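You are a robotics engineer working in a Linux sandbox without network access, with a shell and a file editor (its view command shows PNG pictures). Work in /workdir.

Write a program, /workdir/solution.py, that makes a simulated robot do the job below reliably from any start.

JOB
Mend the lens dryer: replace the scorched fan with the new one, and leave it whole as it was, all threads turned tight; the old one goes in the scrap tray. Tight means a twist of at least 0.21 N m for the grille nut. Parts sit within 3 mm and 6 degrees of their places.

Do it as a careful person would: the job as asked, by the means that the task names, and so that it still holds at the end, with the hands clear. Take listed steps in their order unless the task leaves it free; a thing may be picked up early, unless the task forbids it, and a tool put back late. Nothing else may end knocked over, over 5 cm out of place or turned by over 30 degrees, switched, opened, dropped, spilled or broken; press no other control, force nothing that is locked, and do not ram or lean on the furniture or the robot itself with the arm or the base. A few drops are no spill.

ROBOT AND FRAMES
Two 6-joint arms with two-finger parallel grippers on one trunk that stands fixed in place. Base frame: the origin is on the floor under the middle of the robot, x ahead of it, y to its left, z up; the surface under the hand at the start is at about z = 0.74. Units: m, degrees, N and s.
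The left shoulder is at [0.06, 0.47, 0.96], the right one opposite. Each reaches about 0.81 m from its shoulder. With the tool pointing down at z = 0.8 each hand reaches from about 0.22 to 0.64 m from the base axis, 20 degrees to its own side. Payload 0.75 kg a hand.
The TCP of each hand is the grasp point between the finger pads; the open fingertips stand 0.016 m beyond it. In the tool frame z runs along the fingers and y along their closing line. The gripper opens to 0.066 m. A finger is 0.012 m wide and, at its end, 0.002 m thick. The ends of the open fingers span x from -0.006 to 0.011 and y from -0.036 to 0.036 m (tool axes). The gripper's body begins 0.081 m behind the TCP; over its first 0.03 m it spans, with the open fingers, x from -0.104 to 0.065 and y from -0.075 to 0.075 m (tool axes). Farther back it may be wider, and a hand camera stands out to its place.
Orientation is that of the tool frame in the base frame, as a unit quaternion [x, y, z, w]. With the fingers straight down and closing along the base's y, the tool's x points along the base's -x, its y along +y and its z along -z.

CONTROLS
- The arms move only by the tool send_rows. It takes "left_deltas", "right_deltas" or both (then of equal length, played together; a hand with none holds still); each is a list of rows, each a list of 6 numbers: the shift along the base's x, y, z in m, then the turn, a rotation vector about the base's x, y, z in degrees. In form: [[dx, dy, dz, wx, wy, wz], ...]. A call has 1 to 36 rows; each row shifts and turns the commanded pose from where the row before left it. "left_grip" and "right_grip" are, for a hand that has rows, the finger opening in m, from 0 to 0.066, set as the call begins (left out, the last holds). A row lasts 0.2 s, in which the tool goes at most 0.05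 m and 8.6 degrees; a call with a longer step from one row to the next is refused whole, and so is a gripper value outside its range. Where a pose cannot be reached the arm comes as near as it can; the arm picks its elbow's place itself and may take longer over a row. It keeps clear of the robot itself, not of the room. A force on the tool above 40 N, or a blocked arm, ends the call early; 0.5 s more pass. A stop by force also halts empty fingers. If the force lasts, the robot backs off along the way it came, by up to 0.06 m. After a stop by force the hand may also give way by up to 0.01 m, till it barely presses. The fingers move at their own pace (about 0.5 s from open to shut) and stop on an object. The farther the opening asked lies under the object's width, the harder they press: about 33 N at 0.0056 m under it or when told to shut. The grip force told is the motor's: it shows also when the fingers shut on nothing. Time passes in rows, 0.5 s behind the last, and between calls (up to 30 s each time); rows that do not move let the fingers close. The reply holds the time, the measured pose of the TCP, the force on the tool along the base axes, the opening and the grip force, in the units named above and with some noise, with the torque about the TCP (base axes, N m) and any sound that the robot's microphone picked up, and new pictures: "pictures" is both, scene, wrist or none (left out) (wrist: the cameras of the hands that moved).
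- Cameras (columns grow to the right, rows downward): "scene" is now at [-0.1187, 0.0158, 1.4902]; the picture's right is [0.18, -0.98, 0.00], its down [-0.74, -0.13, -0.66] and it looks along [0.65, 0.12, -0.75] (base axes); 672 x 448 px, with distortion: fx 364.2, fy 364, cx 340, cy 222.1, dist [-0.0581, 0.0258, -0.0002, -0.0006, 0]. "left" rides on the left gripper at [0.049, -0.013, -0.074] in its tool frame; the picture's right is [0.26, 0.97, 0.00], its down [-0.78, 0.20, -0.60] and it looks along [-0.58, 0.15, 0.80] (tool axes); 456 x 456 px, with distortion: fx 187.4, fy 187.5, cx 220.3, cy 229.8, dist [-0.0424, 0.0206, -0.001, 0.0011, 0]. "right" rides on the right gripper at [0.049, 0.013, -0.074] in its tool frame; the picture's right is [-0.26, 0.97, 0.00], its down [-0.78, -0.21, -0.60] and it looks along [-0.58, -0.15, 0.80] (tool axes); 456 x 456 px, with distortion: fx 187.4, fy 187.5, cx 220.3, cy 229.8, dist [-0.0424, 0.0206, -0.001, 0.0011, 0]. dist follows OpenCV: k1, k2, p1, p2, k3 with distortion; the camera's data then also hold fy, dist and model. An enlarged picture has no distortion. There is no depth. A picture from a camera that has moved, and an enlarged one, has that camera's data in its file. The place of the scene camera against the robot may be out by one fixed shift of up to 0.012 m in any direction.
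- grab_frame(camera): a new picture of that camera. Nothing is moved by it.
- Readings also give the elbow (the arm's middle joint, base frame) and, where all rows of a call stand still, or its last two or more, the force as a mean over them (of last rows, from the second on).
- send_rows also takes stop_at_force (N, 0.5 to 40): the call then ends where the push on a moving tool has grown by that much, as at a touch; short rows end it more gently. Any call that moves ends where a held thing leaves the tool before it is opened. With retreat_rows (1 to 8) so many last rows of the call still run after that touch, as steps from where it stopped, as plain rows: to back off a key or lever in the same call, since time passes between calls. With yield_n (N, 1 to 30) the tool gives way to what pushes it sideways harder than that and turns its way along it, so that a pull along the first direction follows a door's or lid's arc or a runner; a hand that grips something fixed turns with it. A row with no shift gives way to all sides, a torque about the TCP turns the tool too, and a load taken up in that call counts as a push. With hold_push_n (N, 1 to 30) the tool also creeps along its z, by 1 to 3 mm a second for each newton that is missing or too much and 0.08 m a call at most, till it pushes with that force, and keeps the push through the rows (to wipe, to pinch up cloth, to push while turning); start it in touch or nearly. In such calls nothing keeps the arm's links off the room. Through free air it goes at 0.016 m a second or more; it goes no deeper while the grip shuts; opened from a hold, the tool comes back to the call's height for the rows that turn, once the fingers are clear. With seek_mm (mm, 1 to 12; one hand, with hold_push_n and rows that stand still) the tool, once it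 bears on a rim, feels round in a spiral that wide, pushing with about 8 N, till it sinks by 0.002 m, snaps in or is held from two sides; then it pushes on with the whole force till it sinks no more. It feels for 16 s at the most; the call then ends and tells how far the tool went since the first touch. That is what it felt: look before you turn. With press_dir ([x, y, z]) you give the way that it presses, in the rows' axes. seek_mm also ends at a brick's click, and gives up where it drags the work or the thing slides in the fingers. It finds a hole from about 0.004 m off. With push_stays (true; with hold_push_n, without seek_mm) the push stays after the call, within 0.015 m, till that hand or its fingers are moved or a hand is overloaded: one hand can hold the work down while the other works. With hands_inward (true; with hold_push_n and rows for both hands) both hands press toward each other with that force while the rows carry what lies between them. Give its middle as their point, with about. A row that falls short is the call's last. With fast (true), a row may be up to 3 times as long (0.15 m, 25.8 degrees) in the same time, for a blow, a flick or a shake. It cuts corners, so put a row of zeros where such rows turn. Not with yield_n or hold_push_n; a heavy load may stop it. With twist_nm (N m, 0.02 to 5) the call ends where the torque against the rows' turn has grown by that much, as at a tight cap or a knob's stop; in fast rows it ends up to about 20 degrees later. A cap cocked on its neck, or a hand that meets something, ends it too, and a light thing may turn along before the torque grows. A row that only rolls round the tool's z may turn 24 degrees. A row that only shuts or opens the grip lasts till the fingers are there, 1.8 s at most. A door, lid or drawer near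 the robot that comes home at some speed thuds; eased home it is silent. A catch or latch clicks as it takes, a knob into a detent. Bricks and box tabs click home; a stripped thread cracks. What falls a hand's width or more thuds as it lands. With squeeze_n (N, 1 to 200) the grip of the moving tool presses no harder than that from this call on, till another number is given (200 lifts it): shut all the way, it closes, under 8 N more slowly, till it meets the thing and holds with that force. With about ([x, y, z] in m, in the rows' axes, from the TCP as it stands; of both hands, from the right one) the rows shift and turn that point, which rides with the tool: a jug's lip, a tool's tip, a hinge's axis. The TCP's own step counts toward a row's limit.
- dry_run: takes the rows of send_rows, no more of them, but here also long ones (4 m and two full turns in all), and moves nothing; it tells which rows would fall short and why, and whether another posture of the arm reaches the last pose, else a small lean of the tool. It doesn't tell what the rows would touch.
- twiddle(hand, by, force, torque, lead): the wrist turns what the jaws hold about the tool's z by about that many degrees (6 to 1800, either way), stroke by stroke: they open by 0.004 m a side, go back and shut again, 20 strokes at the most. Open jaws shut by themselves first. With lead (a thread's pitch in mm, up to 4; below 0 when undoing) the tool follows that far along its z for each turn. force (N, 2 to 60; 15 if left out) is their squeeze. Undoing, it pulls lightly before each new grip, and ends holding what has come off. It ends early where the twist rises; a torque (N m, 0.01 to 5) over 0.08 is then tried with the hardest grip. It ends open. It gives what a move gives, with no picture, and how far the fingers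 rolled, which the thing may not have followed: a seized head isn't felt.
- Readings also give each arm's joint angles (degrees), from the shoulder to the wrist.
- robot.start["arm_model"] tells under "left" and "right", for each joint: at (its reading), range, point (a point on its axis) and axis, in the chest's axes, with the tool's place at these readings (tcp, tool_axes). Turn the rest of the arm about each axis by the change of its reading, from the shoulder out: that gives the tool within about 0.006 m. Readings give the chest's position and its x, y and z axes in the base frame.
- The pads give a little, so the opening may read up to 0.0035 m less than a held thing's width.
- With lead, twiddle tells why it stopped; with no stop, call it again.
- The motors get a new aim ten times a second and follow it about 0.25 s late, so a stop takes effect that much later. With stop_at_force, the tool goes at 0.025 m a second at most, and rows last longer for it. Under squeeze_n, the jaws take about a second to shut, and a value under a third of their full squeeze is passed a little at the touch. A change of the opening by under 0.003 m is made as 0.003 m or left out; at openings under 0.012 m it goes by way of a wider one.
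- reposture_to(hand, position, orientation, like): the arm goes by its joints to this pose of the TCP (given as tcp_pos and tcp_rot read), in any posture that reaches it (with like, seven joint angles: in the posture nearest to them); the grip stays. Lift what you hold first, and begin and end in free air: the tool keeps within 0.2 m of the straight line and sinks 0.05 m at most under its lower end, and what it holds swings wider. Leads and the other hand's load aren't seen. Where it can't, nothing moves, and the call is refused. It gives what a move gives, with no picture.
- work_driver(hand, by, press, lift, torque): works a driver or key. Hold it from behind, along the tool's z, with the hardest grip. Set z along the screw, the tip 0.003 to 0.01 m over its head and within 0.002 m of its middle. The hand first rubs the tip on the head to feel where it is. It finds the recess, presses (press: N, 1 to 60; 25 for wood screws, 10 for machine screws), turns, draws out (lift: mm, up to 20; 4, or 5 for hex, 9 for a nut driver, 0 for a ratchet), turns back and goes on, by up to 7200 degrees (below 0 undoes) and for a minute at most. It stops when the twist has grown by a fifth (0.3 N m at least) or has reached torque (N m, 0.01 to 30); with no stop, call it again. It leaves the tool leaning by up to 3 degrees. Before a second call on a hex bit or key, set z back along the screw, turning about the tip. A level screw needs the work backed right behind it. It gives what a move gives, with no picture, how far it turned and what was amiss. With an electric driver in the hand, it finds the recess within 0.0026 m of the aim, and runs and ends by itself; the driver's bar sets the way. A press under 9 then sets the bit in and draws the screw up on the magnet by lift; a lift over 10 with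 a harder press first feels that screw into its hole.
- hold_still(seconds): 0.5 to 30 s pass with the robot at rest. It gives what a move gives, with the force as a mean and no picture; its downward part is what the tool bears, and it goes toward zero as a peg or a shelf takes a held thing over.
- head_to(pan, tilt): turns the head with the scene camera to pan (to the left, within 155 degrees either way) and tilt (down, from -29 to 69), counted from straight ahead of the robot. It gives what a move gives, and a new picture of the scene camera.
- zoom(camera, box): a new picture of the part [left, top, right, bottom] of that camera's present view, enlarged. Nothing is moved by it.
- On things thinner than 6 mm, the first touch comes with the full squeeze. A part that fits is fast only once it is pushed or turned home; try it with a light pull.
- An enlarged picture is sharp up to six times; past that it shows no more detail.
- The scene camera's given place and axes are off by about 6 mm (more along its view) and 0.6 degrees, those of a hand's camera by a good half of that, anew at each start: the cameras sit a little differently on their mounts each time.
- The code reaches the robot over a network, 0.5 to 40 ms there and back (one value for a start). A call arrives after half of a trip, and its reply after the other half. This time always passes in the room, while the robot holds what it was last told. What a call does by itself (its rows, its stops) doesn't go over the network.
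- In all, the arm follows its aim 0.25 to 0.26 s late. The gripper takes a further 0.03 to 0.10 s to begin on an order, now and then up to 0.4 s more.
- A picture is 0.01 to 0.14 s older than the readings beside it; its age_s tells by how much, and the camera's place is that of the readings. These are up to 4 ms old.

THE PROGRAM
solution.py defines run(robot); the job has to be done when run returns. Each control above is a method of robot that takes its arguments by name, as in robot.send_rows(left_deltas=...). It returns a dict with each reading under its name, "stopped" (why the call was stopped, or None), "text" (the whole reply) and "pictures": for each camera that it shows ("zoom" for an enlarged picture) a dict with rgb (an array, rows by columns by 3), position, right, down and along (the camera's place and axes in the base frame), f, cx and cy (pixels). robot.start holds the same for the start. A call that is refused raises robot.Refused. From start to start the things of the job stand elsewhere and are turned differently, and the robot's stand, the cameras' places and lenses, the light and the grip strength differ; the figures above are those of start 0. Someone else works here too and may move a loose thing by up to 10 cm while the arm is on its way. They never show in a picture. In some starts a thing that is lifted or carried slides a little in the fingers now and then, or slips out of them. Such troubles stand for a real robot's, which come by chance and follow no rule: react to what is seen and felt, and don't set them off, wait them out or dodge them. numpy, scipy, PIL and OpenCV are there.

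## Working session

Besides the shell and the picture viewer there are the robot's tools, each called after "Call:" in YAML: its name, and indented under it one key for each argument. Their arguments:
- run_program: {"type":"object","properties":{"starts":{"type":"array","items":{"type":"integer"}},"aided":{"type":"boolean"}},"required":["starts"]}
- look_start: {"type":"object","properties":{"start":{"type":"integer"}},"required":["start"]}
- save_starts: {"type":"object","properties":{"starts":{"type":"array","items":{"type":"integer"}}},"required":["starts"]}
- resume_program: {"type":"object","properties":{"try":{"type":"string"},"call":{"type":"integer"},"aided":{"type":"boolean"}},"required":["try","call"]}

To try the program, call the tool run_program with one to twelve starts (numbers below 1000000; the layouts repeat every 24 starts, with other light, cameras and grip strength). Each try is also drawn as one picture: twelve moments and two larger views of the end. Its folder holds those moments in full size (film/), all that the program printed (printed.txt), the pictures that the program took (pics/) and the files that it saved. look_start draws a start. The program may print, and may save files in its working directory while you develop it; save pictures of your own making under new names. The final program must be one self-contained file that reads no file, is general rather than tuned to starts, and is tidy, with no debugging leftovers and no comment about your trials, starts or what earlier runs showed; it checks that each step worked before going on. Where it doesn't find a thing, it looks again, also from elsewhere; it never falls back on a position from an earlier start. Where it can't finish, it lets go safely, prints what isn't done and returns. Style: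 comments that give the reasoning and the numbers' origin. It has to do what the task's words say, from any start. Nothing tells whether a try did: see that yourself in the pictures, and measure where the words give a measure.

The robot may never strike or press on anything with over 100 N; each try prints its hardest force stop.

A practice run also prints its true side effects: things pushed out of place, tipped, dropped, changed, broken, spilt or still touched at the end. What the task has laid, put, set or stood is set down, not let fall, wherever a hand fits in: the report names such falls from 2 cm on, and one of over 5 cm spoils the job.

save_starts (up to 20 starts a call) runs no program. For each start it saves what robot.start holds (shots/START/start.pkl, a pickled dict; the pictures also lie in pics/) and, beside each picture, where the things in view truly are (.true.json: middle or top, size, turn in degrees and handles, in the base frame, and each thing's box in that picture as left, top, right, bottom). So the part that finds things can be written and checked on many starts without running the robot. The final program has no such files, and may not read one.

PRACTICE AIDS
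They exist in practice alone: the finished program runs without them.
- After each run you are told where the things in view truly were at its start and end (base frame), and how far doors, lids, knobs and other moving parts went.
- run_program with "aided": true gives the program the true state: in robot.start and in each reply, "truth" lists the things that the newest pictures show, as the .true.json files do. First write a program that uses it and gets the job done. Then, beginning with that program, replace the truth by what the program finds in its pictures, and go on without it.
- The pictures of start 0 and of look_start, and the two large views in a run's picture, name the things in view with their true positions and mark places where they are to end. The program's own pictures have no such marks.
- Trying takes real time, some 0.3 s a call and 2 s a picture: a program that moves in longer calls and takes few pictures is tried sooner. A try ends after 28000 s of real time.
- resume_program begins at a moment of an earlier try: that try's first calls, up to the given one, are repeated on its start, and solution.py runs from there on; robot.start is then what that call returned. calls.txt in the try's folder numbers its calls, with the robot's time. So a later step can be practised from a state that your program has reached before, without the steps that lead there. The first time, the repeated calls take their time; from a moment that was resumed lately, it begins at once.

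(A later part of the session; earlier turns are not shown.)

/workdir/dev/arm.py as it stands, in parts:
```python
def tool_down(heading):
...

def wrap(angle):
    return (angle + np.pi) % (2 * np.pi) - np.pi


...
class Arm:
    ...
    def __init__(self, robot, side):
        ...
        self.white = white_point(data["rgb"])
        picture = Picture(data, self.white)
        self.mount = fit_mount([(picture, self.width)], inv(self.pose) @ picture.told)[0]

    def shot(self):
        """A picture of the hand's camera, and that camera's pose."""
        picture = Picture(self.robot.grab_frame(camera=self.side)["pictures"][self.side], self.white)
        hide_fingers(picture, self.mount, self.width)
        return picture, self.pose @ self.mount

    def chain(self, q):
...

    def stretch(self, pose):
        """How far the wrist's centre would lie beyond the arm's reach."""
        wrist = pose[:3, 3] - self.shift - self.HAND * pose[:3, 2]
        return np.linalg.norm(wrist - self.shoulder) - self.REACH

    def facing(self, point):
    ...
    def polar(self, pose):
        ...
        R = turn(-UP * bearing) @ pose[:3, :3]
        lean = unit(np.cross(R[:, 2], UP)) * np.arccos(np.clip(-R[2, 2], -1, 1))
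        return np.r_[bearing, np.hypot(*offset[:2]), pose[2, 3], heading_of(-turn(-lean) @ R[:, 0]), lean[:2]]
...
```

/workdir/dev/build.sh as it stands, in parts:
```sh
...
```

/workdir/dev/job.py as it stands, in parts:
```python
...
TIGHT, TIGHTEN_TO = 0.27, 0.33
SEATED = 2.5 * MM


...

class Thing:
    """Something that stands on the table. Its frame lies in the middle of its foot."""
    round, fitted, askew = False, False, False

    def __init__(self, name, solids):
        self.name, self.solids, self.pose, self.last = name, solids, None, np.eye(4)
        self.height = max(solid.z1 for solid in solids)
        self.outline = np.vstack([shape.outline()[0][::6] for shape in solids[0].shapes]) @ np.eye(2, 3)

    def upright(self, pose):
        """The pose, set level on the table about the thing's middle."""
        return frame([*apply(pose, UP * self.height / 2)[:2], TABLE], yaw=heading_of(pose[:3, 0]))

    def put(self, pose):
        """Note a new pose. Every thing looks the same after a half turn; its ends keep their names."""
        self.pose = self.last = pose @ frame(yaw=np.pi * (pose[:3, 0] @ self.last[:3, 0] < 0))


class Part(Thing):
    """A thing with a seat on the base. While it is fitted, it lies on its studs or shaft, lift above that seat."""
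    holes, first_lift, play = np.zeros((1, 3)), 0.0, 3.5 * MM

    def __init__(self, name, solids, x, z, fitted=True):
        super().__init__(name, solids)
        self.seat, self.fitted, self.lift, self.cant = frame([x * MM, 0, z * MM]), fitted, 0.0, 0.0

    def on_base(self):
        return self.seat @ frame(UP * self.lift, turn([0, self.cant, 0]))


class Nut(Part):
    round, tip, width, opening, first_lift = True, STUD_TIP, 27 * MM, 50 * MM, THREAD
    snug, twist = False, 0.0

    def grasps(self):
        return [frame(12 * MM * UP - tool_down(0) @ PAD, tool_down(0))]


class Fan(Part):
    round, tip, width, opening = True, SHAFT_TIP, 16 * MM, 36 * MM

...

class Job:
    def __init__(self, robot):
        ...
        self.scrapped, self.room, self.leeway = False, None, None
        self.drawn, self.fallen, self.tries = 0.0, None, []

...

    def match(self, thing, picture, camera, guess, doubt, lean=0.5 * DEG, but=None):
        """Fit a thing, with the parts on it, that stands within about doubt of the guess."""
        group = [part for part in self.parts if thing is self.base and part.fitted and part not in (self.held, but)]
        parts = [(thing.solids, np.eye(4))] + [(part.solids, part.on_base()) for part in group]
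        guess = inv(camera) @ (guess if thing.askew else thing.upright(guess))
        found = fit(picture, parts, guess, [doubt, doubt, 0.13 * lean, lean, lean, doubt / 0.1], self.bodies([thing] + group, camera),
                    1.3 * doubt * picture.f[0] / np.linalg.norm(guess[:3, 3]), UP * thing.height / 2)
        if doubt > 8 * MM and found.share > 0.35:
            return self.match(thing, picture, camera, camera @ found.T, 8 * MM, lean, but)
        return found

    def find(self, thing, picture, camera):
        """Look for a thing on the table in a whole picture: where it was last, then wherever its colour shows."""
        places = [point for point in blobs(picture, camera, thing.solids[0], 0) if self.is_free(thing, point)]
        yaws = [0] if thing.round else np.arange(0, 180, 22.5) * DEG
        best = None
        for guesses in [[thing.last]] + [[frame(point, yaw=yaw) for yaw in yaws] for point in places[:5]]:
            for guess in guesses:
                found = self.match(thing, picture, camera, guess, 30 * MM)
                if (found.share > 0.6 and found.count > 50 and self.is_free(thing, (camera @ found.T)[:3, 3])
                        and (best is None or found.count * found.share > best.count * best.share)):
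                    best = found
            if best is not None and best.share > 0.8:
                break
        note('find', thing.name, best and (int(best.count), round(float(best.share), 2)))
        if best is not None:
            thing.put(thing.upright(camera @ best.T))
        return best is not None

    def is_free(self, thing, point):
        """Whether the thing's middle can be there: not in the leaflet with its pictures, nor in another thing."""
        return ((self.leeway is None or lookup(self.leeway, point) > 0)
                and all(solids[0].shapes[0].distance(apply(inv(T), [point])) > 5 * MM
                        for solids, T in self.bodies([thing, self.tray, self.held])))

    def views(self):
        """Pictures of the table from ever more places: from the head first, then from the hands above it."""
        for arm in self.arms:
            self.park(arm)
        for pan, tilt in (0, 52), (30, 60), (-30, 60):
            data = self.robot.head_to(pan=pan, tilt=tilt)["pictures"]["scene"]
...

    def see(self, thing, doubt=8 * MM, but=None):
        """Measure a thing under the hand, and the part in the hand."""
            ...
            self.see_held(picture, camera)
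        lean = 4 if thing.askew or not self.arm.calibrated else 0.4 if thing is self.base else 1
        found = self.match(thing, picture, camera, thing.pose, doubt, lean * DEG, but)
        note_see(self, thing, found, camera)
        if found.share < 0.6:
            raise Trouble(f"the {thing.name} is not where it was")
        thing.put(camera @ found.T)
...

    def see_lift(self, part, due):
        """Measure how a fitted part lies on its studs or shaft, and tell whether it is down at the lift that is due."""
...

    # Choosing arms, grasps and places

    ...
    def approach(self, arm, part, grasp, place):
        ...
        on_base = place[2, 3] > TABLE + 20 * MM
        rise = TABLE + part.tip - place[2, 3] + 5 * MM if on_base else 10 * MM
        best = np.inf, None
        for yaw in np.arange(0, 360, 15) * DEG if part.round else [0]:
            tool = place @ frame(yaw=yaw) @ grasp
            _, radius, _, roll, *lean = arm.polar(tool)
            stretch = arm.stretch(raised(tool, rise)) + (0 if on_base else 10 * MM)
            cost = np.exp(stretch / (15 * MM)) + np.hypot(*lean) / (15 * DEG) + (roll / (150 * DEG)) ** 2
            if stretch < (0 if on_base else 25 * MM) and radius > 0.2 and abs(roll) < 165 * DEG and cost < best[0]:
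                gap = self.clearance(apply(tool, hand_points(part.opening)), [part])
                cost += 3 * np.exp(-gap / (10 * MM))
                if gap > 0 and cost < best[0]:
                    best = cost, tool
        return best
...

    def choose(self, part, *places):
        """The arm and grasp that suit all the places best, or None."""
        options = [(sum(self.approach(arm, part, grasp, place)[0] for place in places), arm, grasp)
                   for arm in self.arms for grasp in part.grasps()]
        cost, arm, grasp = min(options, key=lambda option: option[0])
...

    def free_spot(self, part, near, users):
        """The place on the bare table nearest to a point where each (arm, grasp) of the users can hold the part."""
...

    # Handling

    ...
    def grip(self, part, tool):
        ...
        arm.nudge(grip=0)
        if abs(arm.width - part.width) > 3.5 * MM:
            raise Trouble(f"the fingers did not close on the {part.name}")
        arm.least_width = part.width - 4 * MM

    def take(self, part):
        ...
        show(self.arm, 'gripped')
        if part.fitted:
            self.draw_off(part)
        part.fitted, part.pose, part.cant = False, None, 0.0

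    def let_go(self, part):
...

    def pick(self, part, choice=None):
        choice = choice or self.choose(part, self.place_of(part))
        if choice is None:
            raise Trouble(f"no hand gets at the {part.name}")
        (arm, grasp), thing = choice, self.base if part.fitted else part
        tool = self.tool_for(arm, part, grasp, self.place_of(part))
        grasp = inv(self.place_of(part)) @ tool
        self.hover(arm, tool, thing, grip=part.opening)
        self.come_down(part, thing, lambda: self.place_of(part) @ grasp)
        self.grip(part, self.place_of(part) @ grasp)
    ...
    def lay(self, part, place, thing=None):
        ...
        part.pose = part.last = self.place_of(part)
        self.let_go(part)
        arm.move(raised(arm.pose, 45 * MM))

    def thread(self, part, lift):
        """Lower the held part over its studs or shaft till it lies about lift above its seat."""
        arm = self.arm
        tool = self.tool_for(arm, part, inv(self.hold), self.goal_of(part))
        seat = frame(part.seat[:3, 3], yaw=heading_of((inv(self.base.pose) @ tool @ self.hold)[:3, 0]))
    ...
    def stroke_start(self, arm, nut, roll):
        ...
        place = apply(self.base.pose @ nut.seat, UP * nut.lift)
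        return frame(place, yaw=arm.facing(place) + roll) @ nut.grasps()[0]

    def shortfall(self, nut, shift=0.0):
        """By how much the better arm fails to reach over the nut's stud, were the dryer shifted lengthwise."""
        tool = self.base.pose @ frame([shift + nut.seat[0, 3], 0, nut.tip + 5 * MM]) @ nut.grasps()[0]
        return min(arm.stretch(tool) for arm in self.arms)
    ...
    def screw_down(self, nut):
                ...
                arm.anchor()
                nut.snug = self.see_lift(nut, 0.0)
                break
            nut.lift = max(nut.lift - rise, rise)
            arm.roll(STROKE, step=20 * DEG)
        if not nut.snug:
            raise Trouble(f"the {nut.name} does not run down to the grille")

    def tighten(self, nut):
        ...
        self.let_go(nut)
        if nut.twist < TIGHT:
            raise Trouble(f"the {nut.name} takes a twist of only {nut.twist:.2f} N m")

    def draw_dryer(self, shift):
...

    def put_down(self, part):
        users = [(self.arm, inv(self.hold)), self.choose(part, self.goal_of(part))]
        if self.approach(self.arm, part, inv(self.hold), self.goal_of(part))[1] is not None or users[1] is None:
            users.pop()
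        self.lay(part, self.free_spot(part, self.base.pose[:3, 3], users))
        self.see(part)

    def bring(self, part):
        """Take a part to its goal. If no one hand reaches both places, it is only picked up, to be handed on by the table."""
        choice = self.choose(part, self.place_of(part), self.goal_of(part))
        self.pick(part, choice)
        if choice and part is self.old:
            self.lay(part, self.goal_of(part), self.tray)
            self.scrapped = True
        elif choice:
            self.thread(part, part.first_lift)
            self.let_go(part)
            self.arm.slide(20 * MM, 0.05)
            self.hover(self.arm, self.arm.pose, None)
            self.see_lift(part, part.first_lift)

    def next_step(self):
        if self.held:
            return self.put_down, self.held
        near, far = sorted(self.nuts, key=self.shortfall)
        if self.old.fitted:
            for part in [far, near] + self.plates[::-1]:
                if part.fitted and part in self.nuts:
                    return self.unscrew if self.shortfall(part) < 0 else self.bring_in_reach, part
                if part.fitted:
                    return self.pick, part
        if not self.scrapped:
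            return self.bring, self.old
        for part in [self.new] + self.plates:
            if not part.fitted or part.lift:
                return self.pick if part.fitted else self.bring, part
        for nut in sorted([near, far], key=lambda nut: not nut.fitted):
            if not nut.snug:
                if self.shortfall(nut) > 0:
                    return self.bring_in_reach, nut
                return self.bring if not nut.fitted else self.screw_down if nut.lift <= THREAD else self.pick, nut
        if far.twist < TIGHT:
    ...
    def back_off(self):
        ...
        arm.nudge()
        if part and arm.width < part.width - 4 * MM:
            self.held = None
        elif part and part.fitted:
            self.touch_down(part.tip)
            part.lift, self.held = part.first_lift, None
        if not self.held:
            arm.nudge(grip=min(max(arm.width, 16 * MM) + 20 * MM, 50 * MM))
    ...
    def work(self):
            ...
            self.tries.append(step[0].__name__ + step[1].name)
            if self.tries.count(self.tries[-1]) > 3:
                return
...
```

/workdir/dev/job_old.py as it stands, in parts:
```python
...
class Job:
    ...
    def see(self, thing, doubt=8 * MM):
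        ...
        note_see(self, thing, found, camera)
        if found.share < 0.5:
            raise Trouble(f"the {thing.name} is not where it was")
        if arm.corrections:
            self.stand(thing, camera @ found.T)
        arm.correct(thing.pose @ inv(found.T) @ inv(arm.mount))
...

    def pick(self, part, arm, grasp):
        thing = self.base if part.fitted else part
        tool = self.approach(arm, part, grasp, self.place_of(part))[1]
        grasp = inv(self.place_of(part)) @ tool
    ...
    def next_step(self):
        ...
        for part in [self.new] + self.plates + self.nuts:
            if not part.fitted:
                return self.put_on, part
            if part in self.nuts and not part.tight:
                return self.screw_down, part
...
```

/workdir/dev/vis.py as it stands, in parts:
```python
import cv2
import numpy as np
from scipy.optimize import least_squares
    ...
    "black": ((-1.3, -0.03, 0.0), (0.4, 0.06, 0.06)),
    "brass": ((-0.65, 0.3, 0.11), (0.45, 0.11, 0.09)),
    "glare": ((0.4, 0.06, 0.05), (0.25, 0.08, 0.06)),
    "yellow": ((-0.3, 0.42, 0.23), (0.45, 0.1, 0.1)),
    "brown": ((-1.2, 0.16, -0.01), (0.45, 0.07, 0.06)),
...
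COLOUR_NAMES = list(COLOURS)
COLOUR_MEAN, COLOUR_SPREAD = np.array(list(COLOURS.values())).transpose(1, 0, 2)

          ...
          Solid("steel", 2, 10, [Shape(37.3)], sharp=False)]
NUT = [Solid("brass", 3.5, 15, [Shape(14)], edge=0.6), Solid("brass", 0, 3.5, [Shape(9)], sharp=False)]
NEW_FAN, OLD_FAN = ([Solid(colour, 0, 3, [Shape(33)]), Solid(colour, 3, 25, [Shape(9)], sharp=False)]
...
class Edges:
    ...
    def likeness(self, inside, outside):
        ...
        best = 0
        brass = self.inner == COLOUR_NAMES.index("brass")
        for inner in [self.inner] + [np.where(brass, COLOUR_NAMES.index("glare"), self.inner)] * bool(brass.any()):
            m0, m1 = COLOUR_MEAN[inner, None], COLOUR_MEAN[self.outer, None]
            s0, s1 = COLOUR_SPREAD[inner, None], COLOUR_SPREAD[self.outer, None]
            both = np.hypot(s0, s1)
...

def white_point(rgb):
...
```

```bash
cd /workdir/dev; cp job.py job_old.py; cp arm.py arm_old.py; cp vis.py vis_old.py; python3 - <<'E'
from ed import *
edit('vis.py','''Solid("brass", 0, 3.5, [Shape(9)], sharp=False)]''','''Solid("brass", 0, 3.5, [Shape(7.5)])]''')
edit('arm.py','''        picture = Picture(data, self.white)
        self.mount = fit_mount([(picture, self.width)], inv(self.pose) @ picture.told)[0]

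    def shot(self):
        """A picture of the hand's camera, and that camera's pose."""
        picture = Picture(self.robot.grab_frame(camera=self.side)["pictures"][self.side], self.white)
        hide_fingers(picture, self.mount, self.width)
        return picture, self.pose @ self.mount
''','''        self.lens = Picture(data, self.white)
        self.mount = fit_mount([(self.lens, self.width)], inv(self.pose) @ self.lens.told)[0]

    def shot(self, close_on=None):
        """A picture of the hand's camera, whole or enlarged round a point, and that camera's pose."""
        camera = self.pose @ self.mount
        if close_on is None:
            data = self.robot.grab_frame(camera=self.side)["pictures"][self.side]
        else:
            half = self.lens.width // 5
            middle = np.clip(self.lens.project(apply(inv(camera), close_on)), half, 4 * half).astype(int)
            data = self.robot.zoom(camera=self.side, box=np.r_[middle - half, middle + half].tolist())["pictures"]["zoom"]
        picture = Picture(data, self.white)
        hide_fingers(picture, self.mount, self.width)
        return picture, camera
''','''    def stretch(self, pose):
        """How far the wrist's centre would lie beyond the arm's reach."""
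        wrist = pose[:3, 3] - self.shift - self.HAND * pose[:3, 2]
        return np.linalg.norm(wrist - self.shoulder) - self.REACH
''','''    def wrist(self, pose):
        """The wrist's centre, counted from the shoulder."""
        return pose[:3, 3] - self.shift - self.HAND * pose[:3, 2] - self.shoulder

    def stretch(self, pose):
        """How far the wrist's centre would lie beyond the arm's reach."""
        return np.linalg.norm(self.wrist(pose)) - self.REACH

    def bend(self, pose):
        """How far the hand points under the forearm's line. With both in line, the wrist's joints would whirl."""
        wrist = self.wrist(pose)
        slope = np.arcsin(unit(wrist)[2]) - np.arccos(min(np.linalg.norm(wrist) / self.REACH, 1))
        return np.arcsin(np.clip(turn(UP * heading_of(wrist)) @ [np.sin(slope), 0, -np.cos(slope)] @ pose[:3, 2], -1, 1))
''')
swap('job.py','class Thing:','class Job:','''class Thing:
    """Something that stands on the table. Its frame lies in the middle of its foot."""
    round, fitted, askew = False, False, False

    def __init__(self, name, solids):
        self.name, self.solids, self.pose, self.last = name, solids, None, np.eye(4)
        self.middle = UP * max(solid.z1 for solid in solids) / 2
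        self.outline = np.vstack([shape.outline()[0][::6] for shape in solids[0].shapes]) @ np.eye(2, 3)

    def upright(self, pose):
        """The pose, set level on the table about the thing's middle."""
        return frame([*apply(pose, self.middle)[:2], TABLE], yaw=heading_of(pose[:3, 0]))

    def lying(self, R):
        """The thing's pose when it is turned so and rests on a level surface, over that surface's origin."""
        return frame(UP * ((self.outline @ R[2]).max() + abs(self.middle @ R[2])) - R @ self.middle, R)

    def put(self, pose):
        """Note a new pose. Every thing looks the same after a half turn; its ends keep their names."""
        self.pose = self.last = pose @ frame(yaw=np.pi * (pose[:3, 0] @ self.last[:3, 0] < 0))


class Part(Thing):
    """A thing with a seat on the base. While it is fitted, it lies on its studs or shaft, lift above that seat."""
    holes, first_lift, play, leans, lost = np.zeros((1, 3)), 0.0, 3.5 * MM, [0], False

    def __init__(self, name, solids, x, z, fitted=True):
        super().__init__(name, solids)
        self.seat, self.fitted, self.lift = frame([x * MM, 0, z * MM]), fitted, 0.0

    def on_base(self):
        return raised(self.seat, self.lift)

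    def lose(self, pose):
        """Note that the part has to be looked for, beginning at this pose."""
        self.lost, self.fitted, self.askew, self.pose, self.last = True, False, True, None, pose

    def grasps(self, leans):
        """Poses of the tool in the part's frame, leant by so many degrees about the fingers' closing line."""
        return [place @ frame(R=tool_down(0) @ turn([0, -lean * DEG, 0])) @ frame(-PAD)
                for lean in leans for place in self.pad_places(lean * DEG)]


class Nut(Part):
    round, tip, width, opening, first_lift = True, STUD_TIP, 27 * MM, 50 * MM, THREAD
    snug, twist = False, 0.0
    tilts = [[0, 90]]

    def pad_places(self, lean):
        return [frame(UP * (8.5 + 3.5 * np.cos(lean)) * MM)]


class Fan(Part):
    round, tip, width, opening, leans = True, SHAFT_TIP, 16 * MM, 36 * MM, range(0, 31, 5)
    tilts = [[0, 30]]

    def pad_places(self, _):
        return [frame(UP * 21 * MM)]


class Plate(Part):
    tip, width, opening, play = STUD_TIP, 23 * MM, 45 * MM, 5 * MM
    holes = np.array([[-60, 0, 0], [60, 0, 0]]) * MM
    tilts = [[0, 25], [25, 0]]

    def pad_places(self, _):
        ear = frame([-55.5 * MM, 0, max(10 * MM, 2 * self.middle[2] - 12 * MM)])
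        return [ear, frame(yaw=np.pi) @ ear]


''')
swap('job.py','    def match(self','    def views(self)','''    def match(self, thing, picture, camera, guess, doubt, lean=0.5 * DEG, but=None):
        """Fit a thing, with the parts on it, that stands within about doubt of the guess."""
        group = [part for part in self.parts if thing is self.base and part.fitted and part not in (self.held, but)]
        parts = [(thing.solids, np.eye(4))] + [(part.solids, part.on_base()) for part in group]
        guess = inv(camera) @ (guess if thing.askew else thing.upright(guess))
        found = fit(picture, parts, guess, [doubt, doubt, 0.13 * lean, lean, lean, doubt / 0.1], self.bodies([thing] + group, camera),
                    1.3 * doubt * picture.f[0] / np.linalg.norm(guess[:3, 3]), thing.middle)
        if doubt > 8 * MM and found.share > 0.35:
            return self.match(thing, picture, camera, camera @ found.T, 8 * MM, lean, but)
        return found

    def patches(self, thing, picture, camera, height=0.0):
        """The free places at a height over the table where the thing's colour shows; best first."""
        return [point for point in blobs(picture, camera, thing.solids[0], height) if self.is_free(thing, frame(point))]

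    def find(self, thing, picture, camera, least_share=0.6):
        """Look for a thing on the table in a whole picture: where it was last, then wherever its colour shows."""
        yaws = [0] if thing.round else np.arange(0, 180, 22.5) * DEG
        best = None
        for guesses in [[thing.last]] + [[frame(point, yaw=yaw) for yaw in yaws] for point in self.patches(thing, picture, camera)[:5]]:
            for guess in guesses:
                found = self.match(thing, picture, camera, guess, 30 * MM)
                if (found.share > least_share and found.count > 50 and self.is_free(thing, camera @ found.T)
                        and (best is None or found.count * found.share > best.count * best.share)):
                    best = found
            if best is not None and best.share > 0.8:
                break
        note('find', thing.name, best and (int(best.count), round(float(best.share), 2), (camera @ best.T - thing.last)[:2, 3] / MM))
        if best is not None:
            thing.put(thing.upright(camera @ best.T))
        return best is not None

    def is_free(self, thing, pose):
        """Whether the thing can be there: its middle lies not in the leaflet with its pictures, nor in another thing."""
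        middle = apply(pose, thing.middle)
        return ((self.leeway is None or lookup(self.leeway, middle) > 0)
                and all(solid.distance(apply(inv(T), [middle])) > 0
                        for solids, T in self.bodies([thing, self.held]) for solid in solids))

    def look_down(self, point, roll=0.0):
        """Bring the nearer hand's camera high over a point, or as near to that as the arm goes."""
        arm = min(self.arms, key=lambda arm: np.linalg.norm(point - arm.shoulder))
        self.take_turn(arm)
        R = tool_down(arm.facing(point) + roll)
        offset = (point + 15 * MM * R[:, 0] - arm.shoulder)[:2]
        offset = unit(offset) * np.clip(np.linalg.norm(offset), 0.2, 0.62)
        arm.travel(frame([*(arm.shoulder[:2] + offset), TRAVEL_LEVEL], R), TRAVEL_LEVEL, grip=66 * MM)
        return arm

''')
swap('job.py','    def views(self)','    def see(self','''    def glance(self, pan=0, tilt=52):
        """A picture of the head's camera, and that camera's pose."""
        data = self.robot.head_to(pan=pan, tilt=tilt)["pictures"]["scene"]
        picture = Picture(data, white_point(data["rgb"]))
        return picture, picture.told

    def views(self):
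        """Pictures of the table from ever more places: from the head first, then from the hands above it."""
        for pan, tilt in (0, 52), (30, 60), (-30, 60):
            for arm in self.arms:
                self.park(arm)
            yield self.glance(pan, tilt)
        for y in 0.3, 0.1, -0.1, -0.3:
            yield self.look_down(np.array([0.45, y, TABLE])).shot()

    def loose(self):
        """The things that stand on the table and are still needed, but for the dryer."""
        parts = [part for part in self.parts if not (part.fitted or part.askew or part is self.held)]
        return [part for part in parts if part is not self.old] if self.scrapped else [self.tray] + parts

    def survey(self):
        """Find all that should stand on the table. A part that does not show is left to a closer search."""
        missing = [self.base] + self.loose()
        for thing in missing:
            thing.pose = None
        for picture, camera in self.views():
            missing = [thing for thing in missing if not self.find(thing, picture, camera)]
            if self.room is None:
                self.room, self.leeway = map_table(picture, camera, self.bodies())
            if not missing:
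                break
        for thing in missing:
            if thing not in self.parts:
                raise Trouble(f"the {thing.name} is nowhere to be seen")
            thing.lose(thing.last)

    def locate(self, part):
        """Search for a lost part: on its seat, where it was last, on the dryer, then wherever its colour shows."""
        seat = self.base.pose @ part.on_base()
        choice = self.choose(part, seat)
        if choice and np.linalg.norm((part.last - seat)[:2, 3]) < 40 * MM:
            self.hover(choice[0], self.tool_for(choice[0], part, choice[1], seat), self.base, grip=part.opening)
            if self.is_seated(part):
                part.lost, part.fitted, part.askew = False, True, False
                return
        patches = (point for view in self.views() for point in self.patches(part, *view)[:3])
        searched = []
        for point in itertools.chain([part.last[:3, 3], self.base.pose[:3, 3]], patches):
            if lookup(self.room, point) > -0.1 and all(np.linalg.norm((point - other)[:2]) > 40 * MM for other in searched):
                searched.append(point)
                if self.inspect(part, point):
                    return
        raise Trouble(f"the {part.name} is nowhere to be seen")

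    def candidates(self, part, point, picture, camera):
        """Fits of a part that lies at any height and slant near a point; best first."""
        yaws = np.arange(0, 360, 22.5) * DEG
        turns = [turn(UP * yaw) for yaw in yaws[:1 if part.round else 8]]
        turns += [turn(UP * yaw) @ turn(np.r_[tilt, 0] * DEG) for tilt in part.tilts for yaw in yaws]
        fits = []
        for height in 0, 45 * MM, 90 * MM:
            places = [place for place in self.patches(part, picture, camera, height) if np.linalg.norm((place - point)[:2]) < 0.12]
            for place in places[:2] + [np.r_[point[:2], TABLE + height]]:
                if not height or BASE[0].shapes[0].distance(apply(inv(self.base.pose), [place])) < 50 * MM:
                    fits += [self.match(part, picture, camera, frame(place) @ part.lying(R), 25 * MM, 12 * DEG) for R in turns]
        fits = [found for found in fits if found.share > 0.45 and self.is_free(part, camera @ found.T)]
        return sorted(fits, key=lambda found: -found.count * found.share)

    def confirm(self, part, fits, first_camera, picture, camera):
        """The pose, out of the fits from one side, that an enlarged picture from another side bears out; or None."""
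        slack = np.diag(np.repeat([5 * MM, 3 * DEG], 3) ** 2)
        pairs = [(first, fit(picture, [(part.solids, np.eye(4))], inv(camera) @ first_camera @ first.T, first.cov + slack,
                             self.bodies([part], camera), 25, part.middle)) for first in fits[:40]]
        first, second = max(pairs, key=lambda pair: sum(found.count * found.share ** 2 for found in pair))
        note('   confirm', len(fits), '%.2f/%d %.2f/%d' % (first.share, first.count, second.share, second.count))
        if second.share < 0.45 or second.count < 40:
            return None
        if part in self.nuts and is_flipped(picture, second.T):
            return camera @ second.T @ frame(UP * 18.5 * MM, turn([np.pi, 0, 0]))
        return camera @ second.T

    def inspect(self, part, point):
        """Look for a lost part near a point, from two sides, since one outline leaves a slant's sense open."""
        picture, camera = self.look_down(point, -60 * DEG).shot()
        fits = self.candidates(part, point, picture, camera)
        if not fits:
            return False
        point = apply(camera @ fits[0].T, part.middle)
        pose = self.confirm(part, fits, camera, *self.look_down(point, 60 * DEG).shot(point))
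        if pose is None:
            return False
        part.lost, part.askew = False, pose[2, 2] < np.cos(12 * DEG) or apply(pose, part.holes)[:, 2].max() > TABLE + 12 * MM
        part.put(pose if part.askew else part.upright(pose))
        note('  ', tag(), 'located', part.name, apply(pose, part.middle) / MM, 'axis', pose[:3, 2] * 100, part.askew, truth_of(part.name, point))
        return True

''')
edit('job.py','''        lean = 4 if thing.askew or not self.arm.calibrated else 0.4 if thing is self.base else 1
''','''        lean = 4 if not self.arm.calibrated else 2 if thing.askew else 0.4 if thing is self.base else 1
''','''        if found.share < 0.6:
            raise Trouble(f"the {thing.name} is not where it was")''','''        if found.share < 0.5:
            if thing in self.parts:
                thing.lose(thing.pose)
            raise Trouble(f"the {thing.name} is not where it was")''')
swap('job.py','    def see_lift(self','    # Choosing','''    def is_seated(self, part):
        """Whether the part lies on its studs or shaft, no higher than at the lift that it should have."""
        picture, camera = self.see(self.base, but=part)
        seat, cant = self.base.pose @ part.on_base(), 3 * DEG if part in self.plates else 0.2 * DEG
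        found = fit(picture, [(part.solids, np.eye(4))], inv(camera) @ seat,
                    [0.5 * MM, 0.5 * MM, 5 * MM, 0.2 * DEG, cant, 0.2 * DEG], self.bodies([part], camera))
        offset = inv(seat) @ camera @ found.T
        note('      lift %.2f cant %.1f (%.2f)' % (offset[2, 3] / MM, offset[0, 2] / DEG, found.share), offset[:2, 3] / MM, part.name)
        return found.share > 0.5 and np.linalg.norm(offset[:2, 3]) < 3 * MM and apply(offset, part.holes)[:, 2].max() < part.play

''')
edit('job.py','''            _, radius, _, roll, *lean = arm.polar(tool)
            stretch = arm.stretch(raised(tool, rise)) + (0 if on_base else 10 * MM)
            cost = np.exp(stretch / (15 * MM)) + np.hypot(*lean) / (15 * DEG) + (roll / (150 * DEG)) ** 2
            if stretch < (0 if on_base else 25 * MM) and radius > 0.2 and abs(roll) < 165 * DEG and cost < best[0]:
                gap = self.clearance(apply(tool, hand_points(part.opening)), [part])
                cost += 3 * np.exp(-gap / (10 * MM))
                if gap > 0 and cost < best[0]:
''','''            roll, lean = arm.polar(tool)[3], lean_of(tool)
            stretch = arm.stretch(raised(tool, rise)) + (0 if on_base else 10 * MM)
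            cost = np.exp(stretch / (15 * MM)) + lean / (15 * DEG) + (roll / (150 * DEG)) ** 2
            if (stretch < (0 if on_base else 25 * MM) and arm.bend(tool) > 19 * DEG and lean < LEAN + 3 * DEG
                    and abs(roll) + lean < 170 * DEG and cost < best[0]):
                points = apply(tool, hand_points(part.opening))
                gap = self.clearance(points, [part])
                cost += 3 * np.exp(-gap / (10 * MM))
                if gap > 0 and points[:, 2].min() > TABLE - 2 * MM and cost < best[0]:
''','''    def choose(self, part, *places):''','''    def choose(self, part, *places, leans=None):''','''for grasp in part.grasps()]''','''for grasp in part.grasps(leans or part.leans)]''',
'''        rise = TABLE + part.tip - place[2, 3] + 5 * MM if on_base else 10 * MM
''','''        rise = max(on_base * (TABLE + part.tip - place[2, 3] + 5 * MM), 10 * MM)
''','SEATED = 2.5 * MM\n','LEAN = 37 * DEG\n')
swap('job.py','    def free_spot(self','    # Handling','''    def free_spot(self, part, R, users):
        """The pose, turned so, on the bare table near the dryer where each (arm, grasp) of the users can hold the part."""
        cells = CELLS[::4, ::4].reshape(-1, 3)
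        rims = cells[:, None] + np.vstack([part.outline, part.outline / 2]) @ R.T
        room = lookup(self.room, rims).min(1) + 10 * MM
        for solids, T in self.bodies([part]):
            for shape in solids[0].shapes:
                room = np.minimum(room, shape.distance(apply(inv(T), rims.reshape(-1, 3))).reshape(len(cells), -1).min(1))
        order = np.argsort(np.linalg.norm(cells[:, :2] - self.base.pose[:2, 3], axis=1) + 5 * np.maximum(45 * MM - room, 0))
        for cell in cells[order[room[order] > 25 * MM]]:
            place = frame(cell) @ part.lying(R)
            ways = (self.approach(arm, part, grasp, place) for arm, grasp in users)
            if all(tool is not None and cost < 1.2 + lean_of(tool) / (15 * DEG) for cost, tool in ways):
                return place
        raise Trouble(f"there is no room to lay the {part.name} down")

''')
edit('job.py','''        if abs(arm.width - part.width) > 3.5 * MM:
''','''        if abs(arm.width - part.width) > 3.5 * MM:
            part.lose(self.place_of(part))
''','''        if part.fitted:
            self.draw_off(part)
        part.fitted, part.pose, part.cant = False, None, 0.0
''','''        part.fitted, part.lift = self.place_of(part)[2, 3] > TABLE + 25 * MM, part.first_lift
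        if part.fitted:
            self.draw_off(part)
        part.fitted, part.askew, part.pose = False, False, None
''','''        self.hover(arm, tool, thing, grip=part.opening)
''','''        self.hover(arm, tool, None if part.askew else thing, grip=part.opening)
''','''        self.let_go(part)
        arm.move(raised(arm.pose, 45 * MM))
''','''        self.let_go(part)
        arm.move(raised(arm.pose, 45 * MM))
        if place[2, 2] > np.cos(5 * DEG):
            self.see(part)
        else:
            part.lose(part.pose)
''','''return frame(place, yaw=arm.facing(place) + roll) @ nut.grasps()[0]''','''return frame(place, yaw=arm.facing(place) + roll) @ nut.grasps([0])[0]''',
'''nut.tip + 5 * MM]) @ nut.grasps()[0]''','''nut.tip + 5 * MM]) @ nut.grasps([0])[0]''',
'''                nut.snug = self.see_lift(nut, 0.0)
''','''                nut.lift = 0.0
                nut.snug = self.is_seated(nut)
''','''        if not nut.snug:
            raise Trouble(f"the {nut.name} does not run''','''        if not nut.snug:
            nut.lift = THREAD / 2
            raise Trouble(f"the {nut.name} does not run''','''        if nut.twist < TIGHT:
            raise''','''        if nut.twist < TIGHT:
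            nut.snug = False
            raise''','''        self.drawn, self.fallen, self.tries = 0.0, None, []''','''        self.drawn, self.tries = 0.0, []''')
swap('job.py','    def put_down(self','        near, far = sorted','''    def put_down(self, part):
        """Lay the held part on the table: upright if the hand can lean so far, and where it can be fetched from."""
        arm, grasp = self.arm, inv(self.hold)
        view = self.glance()
        for thing in self.loose():
            self.find(thing, *view, 0.8)
        users, tilt = [(arm, grasp)], lean_of(grasp) - LEAN
        R = turn(UP * heading_of(self.place_of(part)[:3, 0]))
        if tilt > 0:
            R = turn(UP * arm.facing(self.base.pose[:3, 3])) @ turn([tilt, 0, 0])
        elif self.approach(arm, part, grasp, self.goal_of(part))[1] is None:
            users += filter(None, [self.choose(part, self.goal_of(part))])
        self.lay(part, self.free_spot(part, R, users))

    def pick_up(self, part):
        """Take a part however it lies, from as near to its top side as a hand gets; laying it down then turns it up."""
        for lean in 0, 15, 35, 70, 90, 143, 180:
            if choice := self.choose(part, self.place_of(part), leans={lean, -lean}):
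                return self.pick(part, *choice)
        raise Trouble(f"no hand gets at the {part.name}")

    def bring(self, part):
        """Take a part to its goal. If no one hand reaches both places, it is only picked up, to be handed on by the table."""
        choice = self.choose(part, self.place_of(part), self.goal_of(part))
        if choice is None:
            return self.pick_up(part)
        self.pick(part, *choice)
        if part is self.old:
            self.lay(part, self.goal_of(part), self.tray)
            self.scrapped = True
            return
        self.thread(part, part.first_lift)
        self.let_go(part)
        self.arm.slide(20 * MM, 0.05)
        self.hover(self.arm, self.arm.pose, None)
        if not self.is_seated(part):
            part.lose(self.place_of(part))
            raise Trouble(f"the {part.name} has not gone down to its place")

    def next_step(self):
        if self.held:
            return self.put_down, self.held
        for part in sorted(self.parts, key=lambda part: part.lost):
            if part.askew:
                return self.locate if part.lost else self.pick_up, part
''')
edit('job.py','''                    return self.pick, part
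''','''                    return self.pick_up, part
''','''            if not part.fitted or part.lift:
                return self.pick if part.fitted else self.bring, part
''','''            if not part.fitted:
                return self.bring, part
''','''self.bring if not nut.fitted else self.screw_down if nut.lift <= THREAD else self.pick, nut''','''self.screw_down if nut.fitted else self.bring, nut''',
'''    def pick(self, part, choice=None):
        choice = choice or self.choose(part, self.place_of(part))
        if choice is None:
            raise Trouble(f"no hand gets at the {part.name}")
        (arm, grasp), thing = choice, self.base if part.fitted else part
''','''    def pick(self, part, arm, grasp):
        thing = self.base if part.fitted else part
''','''        if part and arm.width < part.width - 4 * MM:
            self.held = None
        elif part and part.fitted:
            self.touch_down(part.tip)
            part.lift, self.held = part.first_lift, None
''','''        gone = part and arm.width < part.width - 4 * MM
        if gone or part and part.fitted:
            if not gone:
                self.touch_down(part.tip)
            part.lose(self.place_of(part))
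            self.held = None
''','self.tries.count(self.tries[-1]) > 3','self.tries.count(self.tries[-1]) > 6')
edit('arm.py','''def wrap(angle):
    return (angle + np.pi) % (2 * np.pi) - np.pi
''','''def lean_of(tool):
    """The angle between a tool's fingers and straight down."""
    return np.arccos(np.clip(-tool[2, 2], -1, 1))
''','''* np.arccos(np.clip(-R[2, 2], -1, 1))''','''* lean_of(pose)''')
edit('vis.py','import cv2\n','import itertools\n\nimport cv2\n','''def white_point(rgb):''','''def is_flipped(picture, T):
    """Whether a nut, fitted by its outline, lies the other way up: its top is plain, its foot has the collar's step."""
    facing = -unit(T[:3, 3]) @ T[:3, 2]
    radii, angles = np.meshgrid(np.linspace(5, 11, 13) * MM, np.arange(0, 360, 10) * DEG)
    ring = np.stack([radii * np.cos(angles), radii * np.sin(angles), np.full(radii.shape, 15 * MM if facing > 0 else 3.5 * MM)], -1)
    light = picture.sample(picture.tones[..., 0], picture.project(apply(T, ring)))
    step = np.abs(light[:, 2:] - light[:, :-2]).max(1)
    note('   facing %.2f step' % facing, np.percentile(step, [25, 50, 75]) * 100)
    return abs(facing) > 0.5 and (np.median(step) > 0.05) == (facing > 0)


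def white_point(rgb):''')
E
grep -n "wrap(" *.py | grep -E '^(vis|arm|table|job|devlib)\.py'; ./build.sh
cat > d2.py <<'E'
from off import *
import time
D=pickle.load(open('/workdir/runs/031_start48/drops.pkl','rb')); L=load('030_start48'); j=job_at('030_start48',289,L)
for d in D:
    if len(sys.argv)>1 and str(d['part']) not in sys.argv[1]: continue
    for t,p in zip(things_of(j),d['poses']): t.pose=p
    part=j.parts[d['part']]; part.lose(d['where']); V=[]
    for k,(full,z,pose,mount,white,width) in enumerate(d['shots']):
        if k:
            s=2.5*187.4/z['f']; z=dict(z,rgb=cv2.resize(z['rgb'],None,fx=s,fy=s,interpolation=cv2.INTER_AREA),f=z['f']*s,cx=(z['cx']+.5)*s-.5,cy=(z['cy']+.5)*s-.5)
        p=Picture(z if k else full,white); hide_fingers(p,mount,width); V.append((p,pose@mount))
    t0=time.time(); c=np.array(d['truth']['centre'])
    fits=j.candidates(part,c+[.03,-.03,0],*V[0]); pose=j.confirm(part,fits,V[0][1],*V[1]) if fits else None
    print(part.name,'%.0fs'%(time.time()-t0),d['truth']['tilt'],None if pose is None else ((apply(pose,part.middle)-c)/MM,round(180-lean_of(pose)/DEG,1)))
    part.lost=part.askew=False
E
python3 d2.py
```

```text
   confirm 23 0.89/110 0.88/109
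   facing 0.92 step [1.1 1.3 2.0]
first grille nut 6s 0 (array([ 1.4, -0.6,  3.3]), np.float64(6.0))
   confirm 69 0.98/142 0.86/107
   facing -0.72 step [ 1.6  3.5 13.3]
second grille nut 12s 0 (array([1.2, 1.2, 7.2]), np.float64(50.4))
   confirm 34 0.99/131 0.91/120
new fan 5s 0 (array([ 3.4,  0.3, -0.1]), np.float64(1.5))
   confirm 100 0.98/231 0.92/209
top grille 17s 0 (array([ 0.4,  1.0, -1.3]), np.float64(0.5))
   confirm 37 0.96/218 0.68/170
heater plate 12s 0 (array([ 2.1, -0.9, -0.7]), np.float64(3.2))
   confirm 26 0.93/213 0.83/189
fan shroud 10s 0 (array([ 0.1,  0.5, -0.5]), np.float64(0.1))
   confirm 23 0.92/121 0.91/120
scorched fan 4s 0 (array([-0.5,  1.4,  3.0]), np.float64(1.5))
   confirm 77 0.99/93 0.90/111
   facing 0.95 step [16.0 18.4 22.0]
first grille nut 13s 180 (array([ 2.1, -0.5,  3.4]), np.float64(176.9))
   confirm 71 1.00/124 0.88/109
   facing 0.88 step [ 1.6  2.5 19.6]
second grille nut 11s 0 (array([0.3, 1.4, 4.8]), np.float64(14.7))
   confirm 34 1.00/132 0.92/121
new fan 5s 0 (array([ 3.7,  0.3, -0.4]), np.float64(1.4))
   confirm 68 0.96/218 0.91/206
top grille 10s 0 (array([ 1.0,  0.5, -1.1]), np.float64(0.2))
   confirm 35 0.97/220 0.67/165
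heater plate 9s 0 (array([ 1.4, -0.2, -1.1]), np.float64(3.2))
   confirm 47 0.99/144 0.85/105
   facing -0.78 step [ 6.8 11.7 25.0]
second grille nut 7s 180 (array([-1.8,  2.8,  5.6]), np.float64(130.8))
   confirm 34 1.00/132 0.91/120
new fan 4s 0 (array([ 2.8,  0.9, -0.5]), np.float64(1.4))
   confirm 64 0.99/225 0.92/208
top grille 10s 0 (array([ 1.5,  1.4, -0.9]), np.float64(0.1))
   confirm 32 0.95/215 0.63/158
heater plate 9s 0 (array([ 1.6, -0.7, -1.0]), np.float64(3.5))
```

```bash
cd /workdir/dev; cat > ev.py <<'E'
from off import *
import re,collections
# ev.py RUN...: shares of all logged looks with the present code
R=collections.defaultdict(list)
for a in sys.argv[1:]:
  for d in sorted(glob.glob('/workdir/runs/'+a+'*')):
    d=d.split('/')[-1]; L=load(d); S=pickle.load(open('/workdir/runs/%s/snap.pkl'%d,'rb')); j=job_at(d,8,L); T=things_of(j); st={}; k=0
    for line in open('/workdir/runs/%s/out.txt'%d):
        m=re.match(r'\s+#(\d+) (see|held) ([a-z ]+) (\d\.\d\d)/',line)
        if not m: continue
        n=int(m[1]); s=pickle.loads(S[n])
        for arm,x in zip(j.arms,s['arms']): arm.__dict__.update(x)
        for t,x in zip(T,s['things']): t.__dict__.update(x)
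        j.__dict__.update(s['rest']); j.arm=j.arms[s['arm']]; j.held=None if s['held'] is None else T[s['held']]
        if not j.arm.calibrated: continue
        p,cam=shot_at(j,L,n); th=[t for t in T if t.name==m[3]][0]
        if m[2]=='held': f=fit(p,[(th.solids,np.eye(4))],inv(j.arm.mount)@j.hold,[2*MM]*3+[2*DEG]*3,j.bodies([th],cam),12,apply(inv(j.hold),PAD))
        else: f=j.match(th,p,cam,th.pose,25*MM,(0.4 if th is j.base else 1)*DEG)
        R[m[2],m[3].split()[-1] if 'fan' not in m[3] else m[3]].append((round(float(f.share),2),d[-2:]+':%d'%n))
for k,v in sorted(R.items()): v.sort(); print(k,len(v),'median',v[len(v)//2][0],v[:4])
E
python3 ev.py 030; python3 - <<'E'
from off import *
L=load('031_start48'); j=job_at('030_start48',289,load('030_start48'))
p=Picture(L[588][2]['pictures']['right'],j.arms[1].white)
np.set_printoptions(precision=2)
for v in (150,170,190,210): print(v,p.tones[v,186:214:3,0],p.tones[v,210])
E
```

```text
('held', 'fan shroud') 12 median 0.95 [(0.86, '48:259'), (0.88, '26:330'), (0.92, '26:326'), (0.92, '26:328')]
('held', 'grille') 12 median 0.97 [(0.92, '26:409'), (0.93, '48:209'), (0.94, '26:400'), (0.95, '26:193')]
('held', 'new fan') 11 median 0.87 [(0.84, '48:321'), (0.84, '48:335'), (0.85, '48:323'), (0.86, '48:300')]
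('held', 'nut') 16 median 0.96 [(0.8, '48:538'), (0.87, '48:540'), (0.88, '26:81'), (0.89, '48:554')]
('held', 'plate') 12 median 0.93 [(0.88, '26:221'), (0.9, '26:375'), (0.92, '26:358'), (0.92, '48:393')]
('held', 'scorched fan') 4 median 0.93 [(0.89, '26:271'), (0.9, '26:269'), (0.93, '48:280'), (0.94, '48:282')]
('see', 'dryer') 136 median 0.96 [(0.75, '48:625'), (0.76, '48:103'), (0.76, '48:560'), (0.77, '48:300')]
('see', 'fan shroud') 6 median 0.98 [(0.89, '48:347'), (0.95, '26:319'), (0.97, '26:317'), (0.98, '26:255')]
('see', 'grille') 6 median 0.97 [(0.88, '26:387'), (0.96, '48:413'), (0.97, '26:201'), (0.97, '26:389')]
('see', 'new fan') 4 median 0.98 [(0.77, '48:293'), (0.88, '26:284'), (0.98, '48:291'), (1.0, '26:282')]
('see', 'nut') 13 median 0.92 [(0.53, '26:447'), (0.56, '26:436'), (0.62, '26:444'), (0.9, '26:176')]
('see', 'plate') 6 median 0.87 [(0.83, '48:242'), (0.85, '26:353'), (0.86, '48:384'), (0.87, '26:230')]
('see', 'tray') 2 median 0.99 [(0.98, '48:282'), (0.99, '26:271')]
150 [6.24 6.22 6.20 6.17 6.14 6.08 5.97 5.82 5.64 5.73] [5.64 0.01 0.00]
170 [6.22 6.20 6.17 6.12 5.86 5.59 5.86 5.88 5.87 5.84] [5.87 0.01 0.00]
190 [6.26 6.19 6.08 5.98 6.00 5.99 5.96 5.94 5.90 5.79] [5.90 0.01 0.01]
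210 [6.34 6.34 6.32 6.30 6.12 5.96 5.95 5.92 5.90 5.86] [5.90 0.01 0.01]
```

```bash
cd /workdir/dev; python3 - <<'E'
from ed import *
edit('vis.py','''    "brass": (''','''    "sheen": ((-0.6, -0.01, 0.0), (0.2, 0.04, 0.04)),
    "brass": (''','''COLOUR_MEAN, COLOUR_SPREAD =''','''GLOSSY = np.array([COLOUR_NAMES.index({"black": "sheen", "brass": "glare"}.get(name, name)) for name in COLOURS])
COLOUR_MEAN, COLOUR_SPREAD =''','''        brass = self.inner == COLOUR_NAMES.index("brass")
        for inner in [self.inner] + [np.where(brass, COLOUR_NAMES.index("glare"), self.inner)] * bool(brass.any()):
            m0, m1 = COLOUR_MEAN[inner, None], COLOUR_MEAN[self.outer, None]
            s0, s1 = COLOUR_SPREAD[inner, None], COLOUR_SPREAD[self.outer, None]
''','''        for inner, outer in (self.inner, self.outer), (GLOSSY[self.inner], GLOSSY[self.outer]):
            m0, m1 = COLOUR_MEAN[inner, None], COLOUR_MEAN[outer, None]
            s0, s1 = COLOUR_SPREAD[inner, None], COLOUR_SPREAD[outer, None]
''','''Solid("brass", 0, 3.5, [Shape(7.5)])]''','''Solid("brass", 0, 3.5, [Shape(7.5)]),
       Solid("bore", 15, 15.2, [Shape(3.6)]), Solid("bore", -0.2, 0, [Shape(3.6)])]''','''    "yellow": (''','''    "bore": ((-1.4, 0.22, 0.0), (0.45, 0.13, 0.11)),
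    "yellow": (''')
E
python3 ev.py 030 | cut -c1-120 & python3 d2.py 256 > /tmp/d2.txt; wait; cat /tmp/d2.txt
```

```text
('held', 'fan shroud') 12 median 0.95 [(0.88, '26:330'), (0.92, '26:246'), (0.92, '26:328'), (0.92, '26:337')]
('held', 'grille') 12 median 0.97 [(0.92, '26:409'), (0.93, '48:209'), (0.94, '26:400'), (0.95, '26:193')]
('held', 'new fan') 11 median 0.87 [(0.84, '48:321'), (0.84, '48:335'), (0.85, '48:323'), (0.86, '48:300')]
('held', 'nut') 16 median 0.87 [(0.8, '48:182'), (0.82, '48:184'), (0.82, '48:458'), (0.83, '26:81')]
('held', 'plate') 12 median 0.93 [(0.88, '26:221'), (0.9, '26:375'), (0.92, '26:358'), (0.92, '48:393')]
('held', 'scorched fan') 4 median 0.93 [(0.89, '26:271'), (0.9, '26:269'), (0.93, '48:280'), (0.94, '48:282')]
('see', 'dryer') 136 median 0.94 [(0.77, '48:300'), (0.77, '48:625'), (0.78, '48:560'), (0.78, '48:562')]
('see', 'fan shroud') 6 median 0.98 [(0.93, '48:347'), (0.96, '26:319'), (0.98, '26:255'), (0.98, '26:317')]
('see', 'grille') 6 median 0.97 [(0.88, '26:387'), (0.96, '48:413'), (0.97, '26:201'), (0.97, '26:389')]
('see', 'new fan') 4 median 0.98 [(0.77, '48:293'), (0.88, '26:284'), (0.98, '48:291'), (1.0, '26:282')]
('see', 'nut') 13 median 0.93 [(0.43, '26:436'), (0.43, '26:447'), (0.48, '26:444'), (0.88, '26:420')]
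('see', 'plate') 6 median 0.87 [(0.83, '48:242'), (0.85, '26:353'), (0.86, '48:384'), (0.87, '26:230')]
('see', 'tray') 2 median 0.99 [(0.98, '48:282'), (0.99, '26:271')]
   confirm 23 0.88/133 0.92/140
   facing 0.96 step [1.0 1.2 1.5]
first grille nut 5s 0 (array([1.2, 0.0, 2.3]), np.float64(1.9))
   confirm 69 1.00/164 0.78/119
   facing 0.88 step [1.4 1.9 9.2]
second grille nut 10s 0 (array([0.9, 1.9, 4.3]), np.float64(12.9))
   confirm 31 0.96/218 0.86/196
fan shroud 10s 0 (array([ 0.0,  0.6, -0.7]), np.float64(0.8))
   confirm 76 0.95/103 0.88/133
   facing 0.94 step [15.1 17.1 21.9]
first grille nut 11s 180 (array([ 2.0, -0.1,  2.7]), np.float64(176.4))
   confirm 70 1.00/164 0.77/117
   facing 0.88 step [ 1.4  2.5 16.4]
second grille nut 10s 0 (array([0.5, 1.4, 4.2]), np.float64(13.4))
   confirm 48 0.95/171 0.80/122
   facing 0.90 step [ 9.7 15.3 23.7]
second grille nut 7s 180 (array([0.1, 2.4, 4.3]), np.float64(168.8))
```

```bash
cd /workdir/dev; cat > d3.py <<'E'
from off import *
D=pickle.load(open('/workdir/runs/031_start48/drops.pkl','rb')); ims=[]
np.set_printoptions(precision=2)
for d in D:
    if d['part']<5: continue
    for k,(full,z,pose,mount,white,width) in enumerate(d['shots']):
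        s=2.5*187.4/z['f']; z=dict(z,rgb=cv2.resize(z['rgb'],None,fx=s,fy=s,interpolation=cv2.INTER_AREA),f=z['f']*s,cx=(z['cx']+.5)*s-.5,cy=(z['cy']+.5)*s-.5)
        p=Picture(z,white); cam=pose@mount; c=np.array(d['truth']['centre'])
        g=inv(cam)@frame(c,turn([d['truth']['tilt']*DEG,0,0]))@frame(-UP*7.5*MM)
        f=fit(p,[(NUT,np.eye(4))],g,[5*MM,5*MM,1*MM,.3*DEG,.3*DEG,1*DEG],[],25,UP*7.5*MM)
        u,v=(p.project(apply(f.T,UP*7.5*MM))*3).astype(int); ims.append(draw(p,[f],3)[v-110:v+110,u-110:u+110])
        e=f.edges; b=e.inner==COLOUR_NAMES.index('bore')
        print(round(f.share,2),np.median(f.miss[b]).round(2),np.median(f.miss[~b]).round(2),np.median(p.sample(p.tones,(e.uv[b]-3*e.normal[b])[:,None]),0),np.median(p.sample(p.tones,(e.uv[b]+3*e.normal[b])[:,None]),0))
sheet(ims[0::2]+ims[1::2],5)
E
python3 d3.py
```

```text
0.97 0.01 0.26 [[4.60 0.26 0.05]] [[5.42 0.34 0.12]]
0.93 -0.43 0.22 [[4.53 0.28 0.05]] [[5.48 0.34 0.12]]
0.95 0.36 0.2 [[ 4.59  0.33 -0.07]] [[6.36 0.25 0.14]]
1.0 -0.18 0.4 [[4.68 0.27 0.05]] [[5.37 0.34 0.12]]
0.72 0.17 -0.13 [[4.68 0.30 0.04]] [[5.36 0.34 0.12]]
0.89 -0.58 0.23 [[4.57 0.26 0.05]] [[5.57 0.34 0.12]]
0.91 0.32 0.22 [[ 4.57  0.35 -0.07]] [[6.35 0.25 0.14]]
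1.0 -0.09 0.34 [[4.54 0.25 0.02]] [[5.28 0.35 0.12]]
0.86 0.33 -0.05 [[4.51 0.26 0.01]] [[6.17 0.32 0.13]]
0.92 -0.24 0.5 [[4.70 0.27 0.05]] [[5.31 0.35 0.12]]
```

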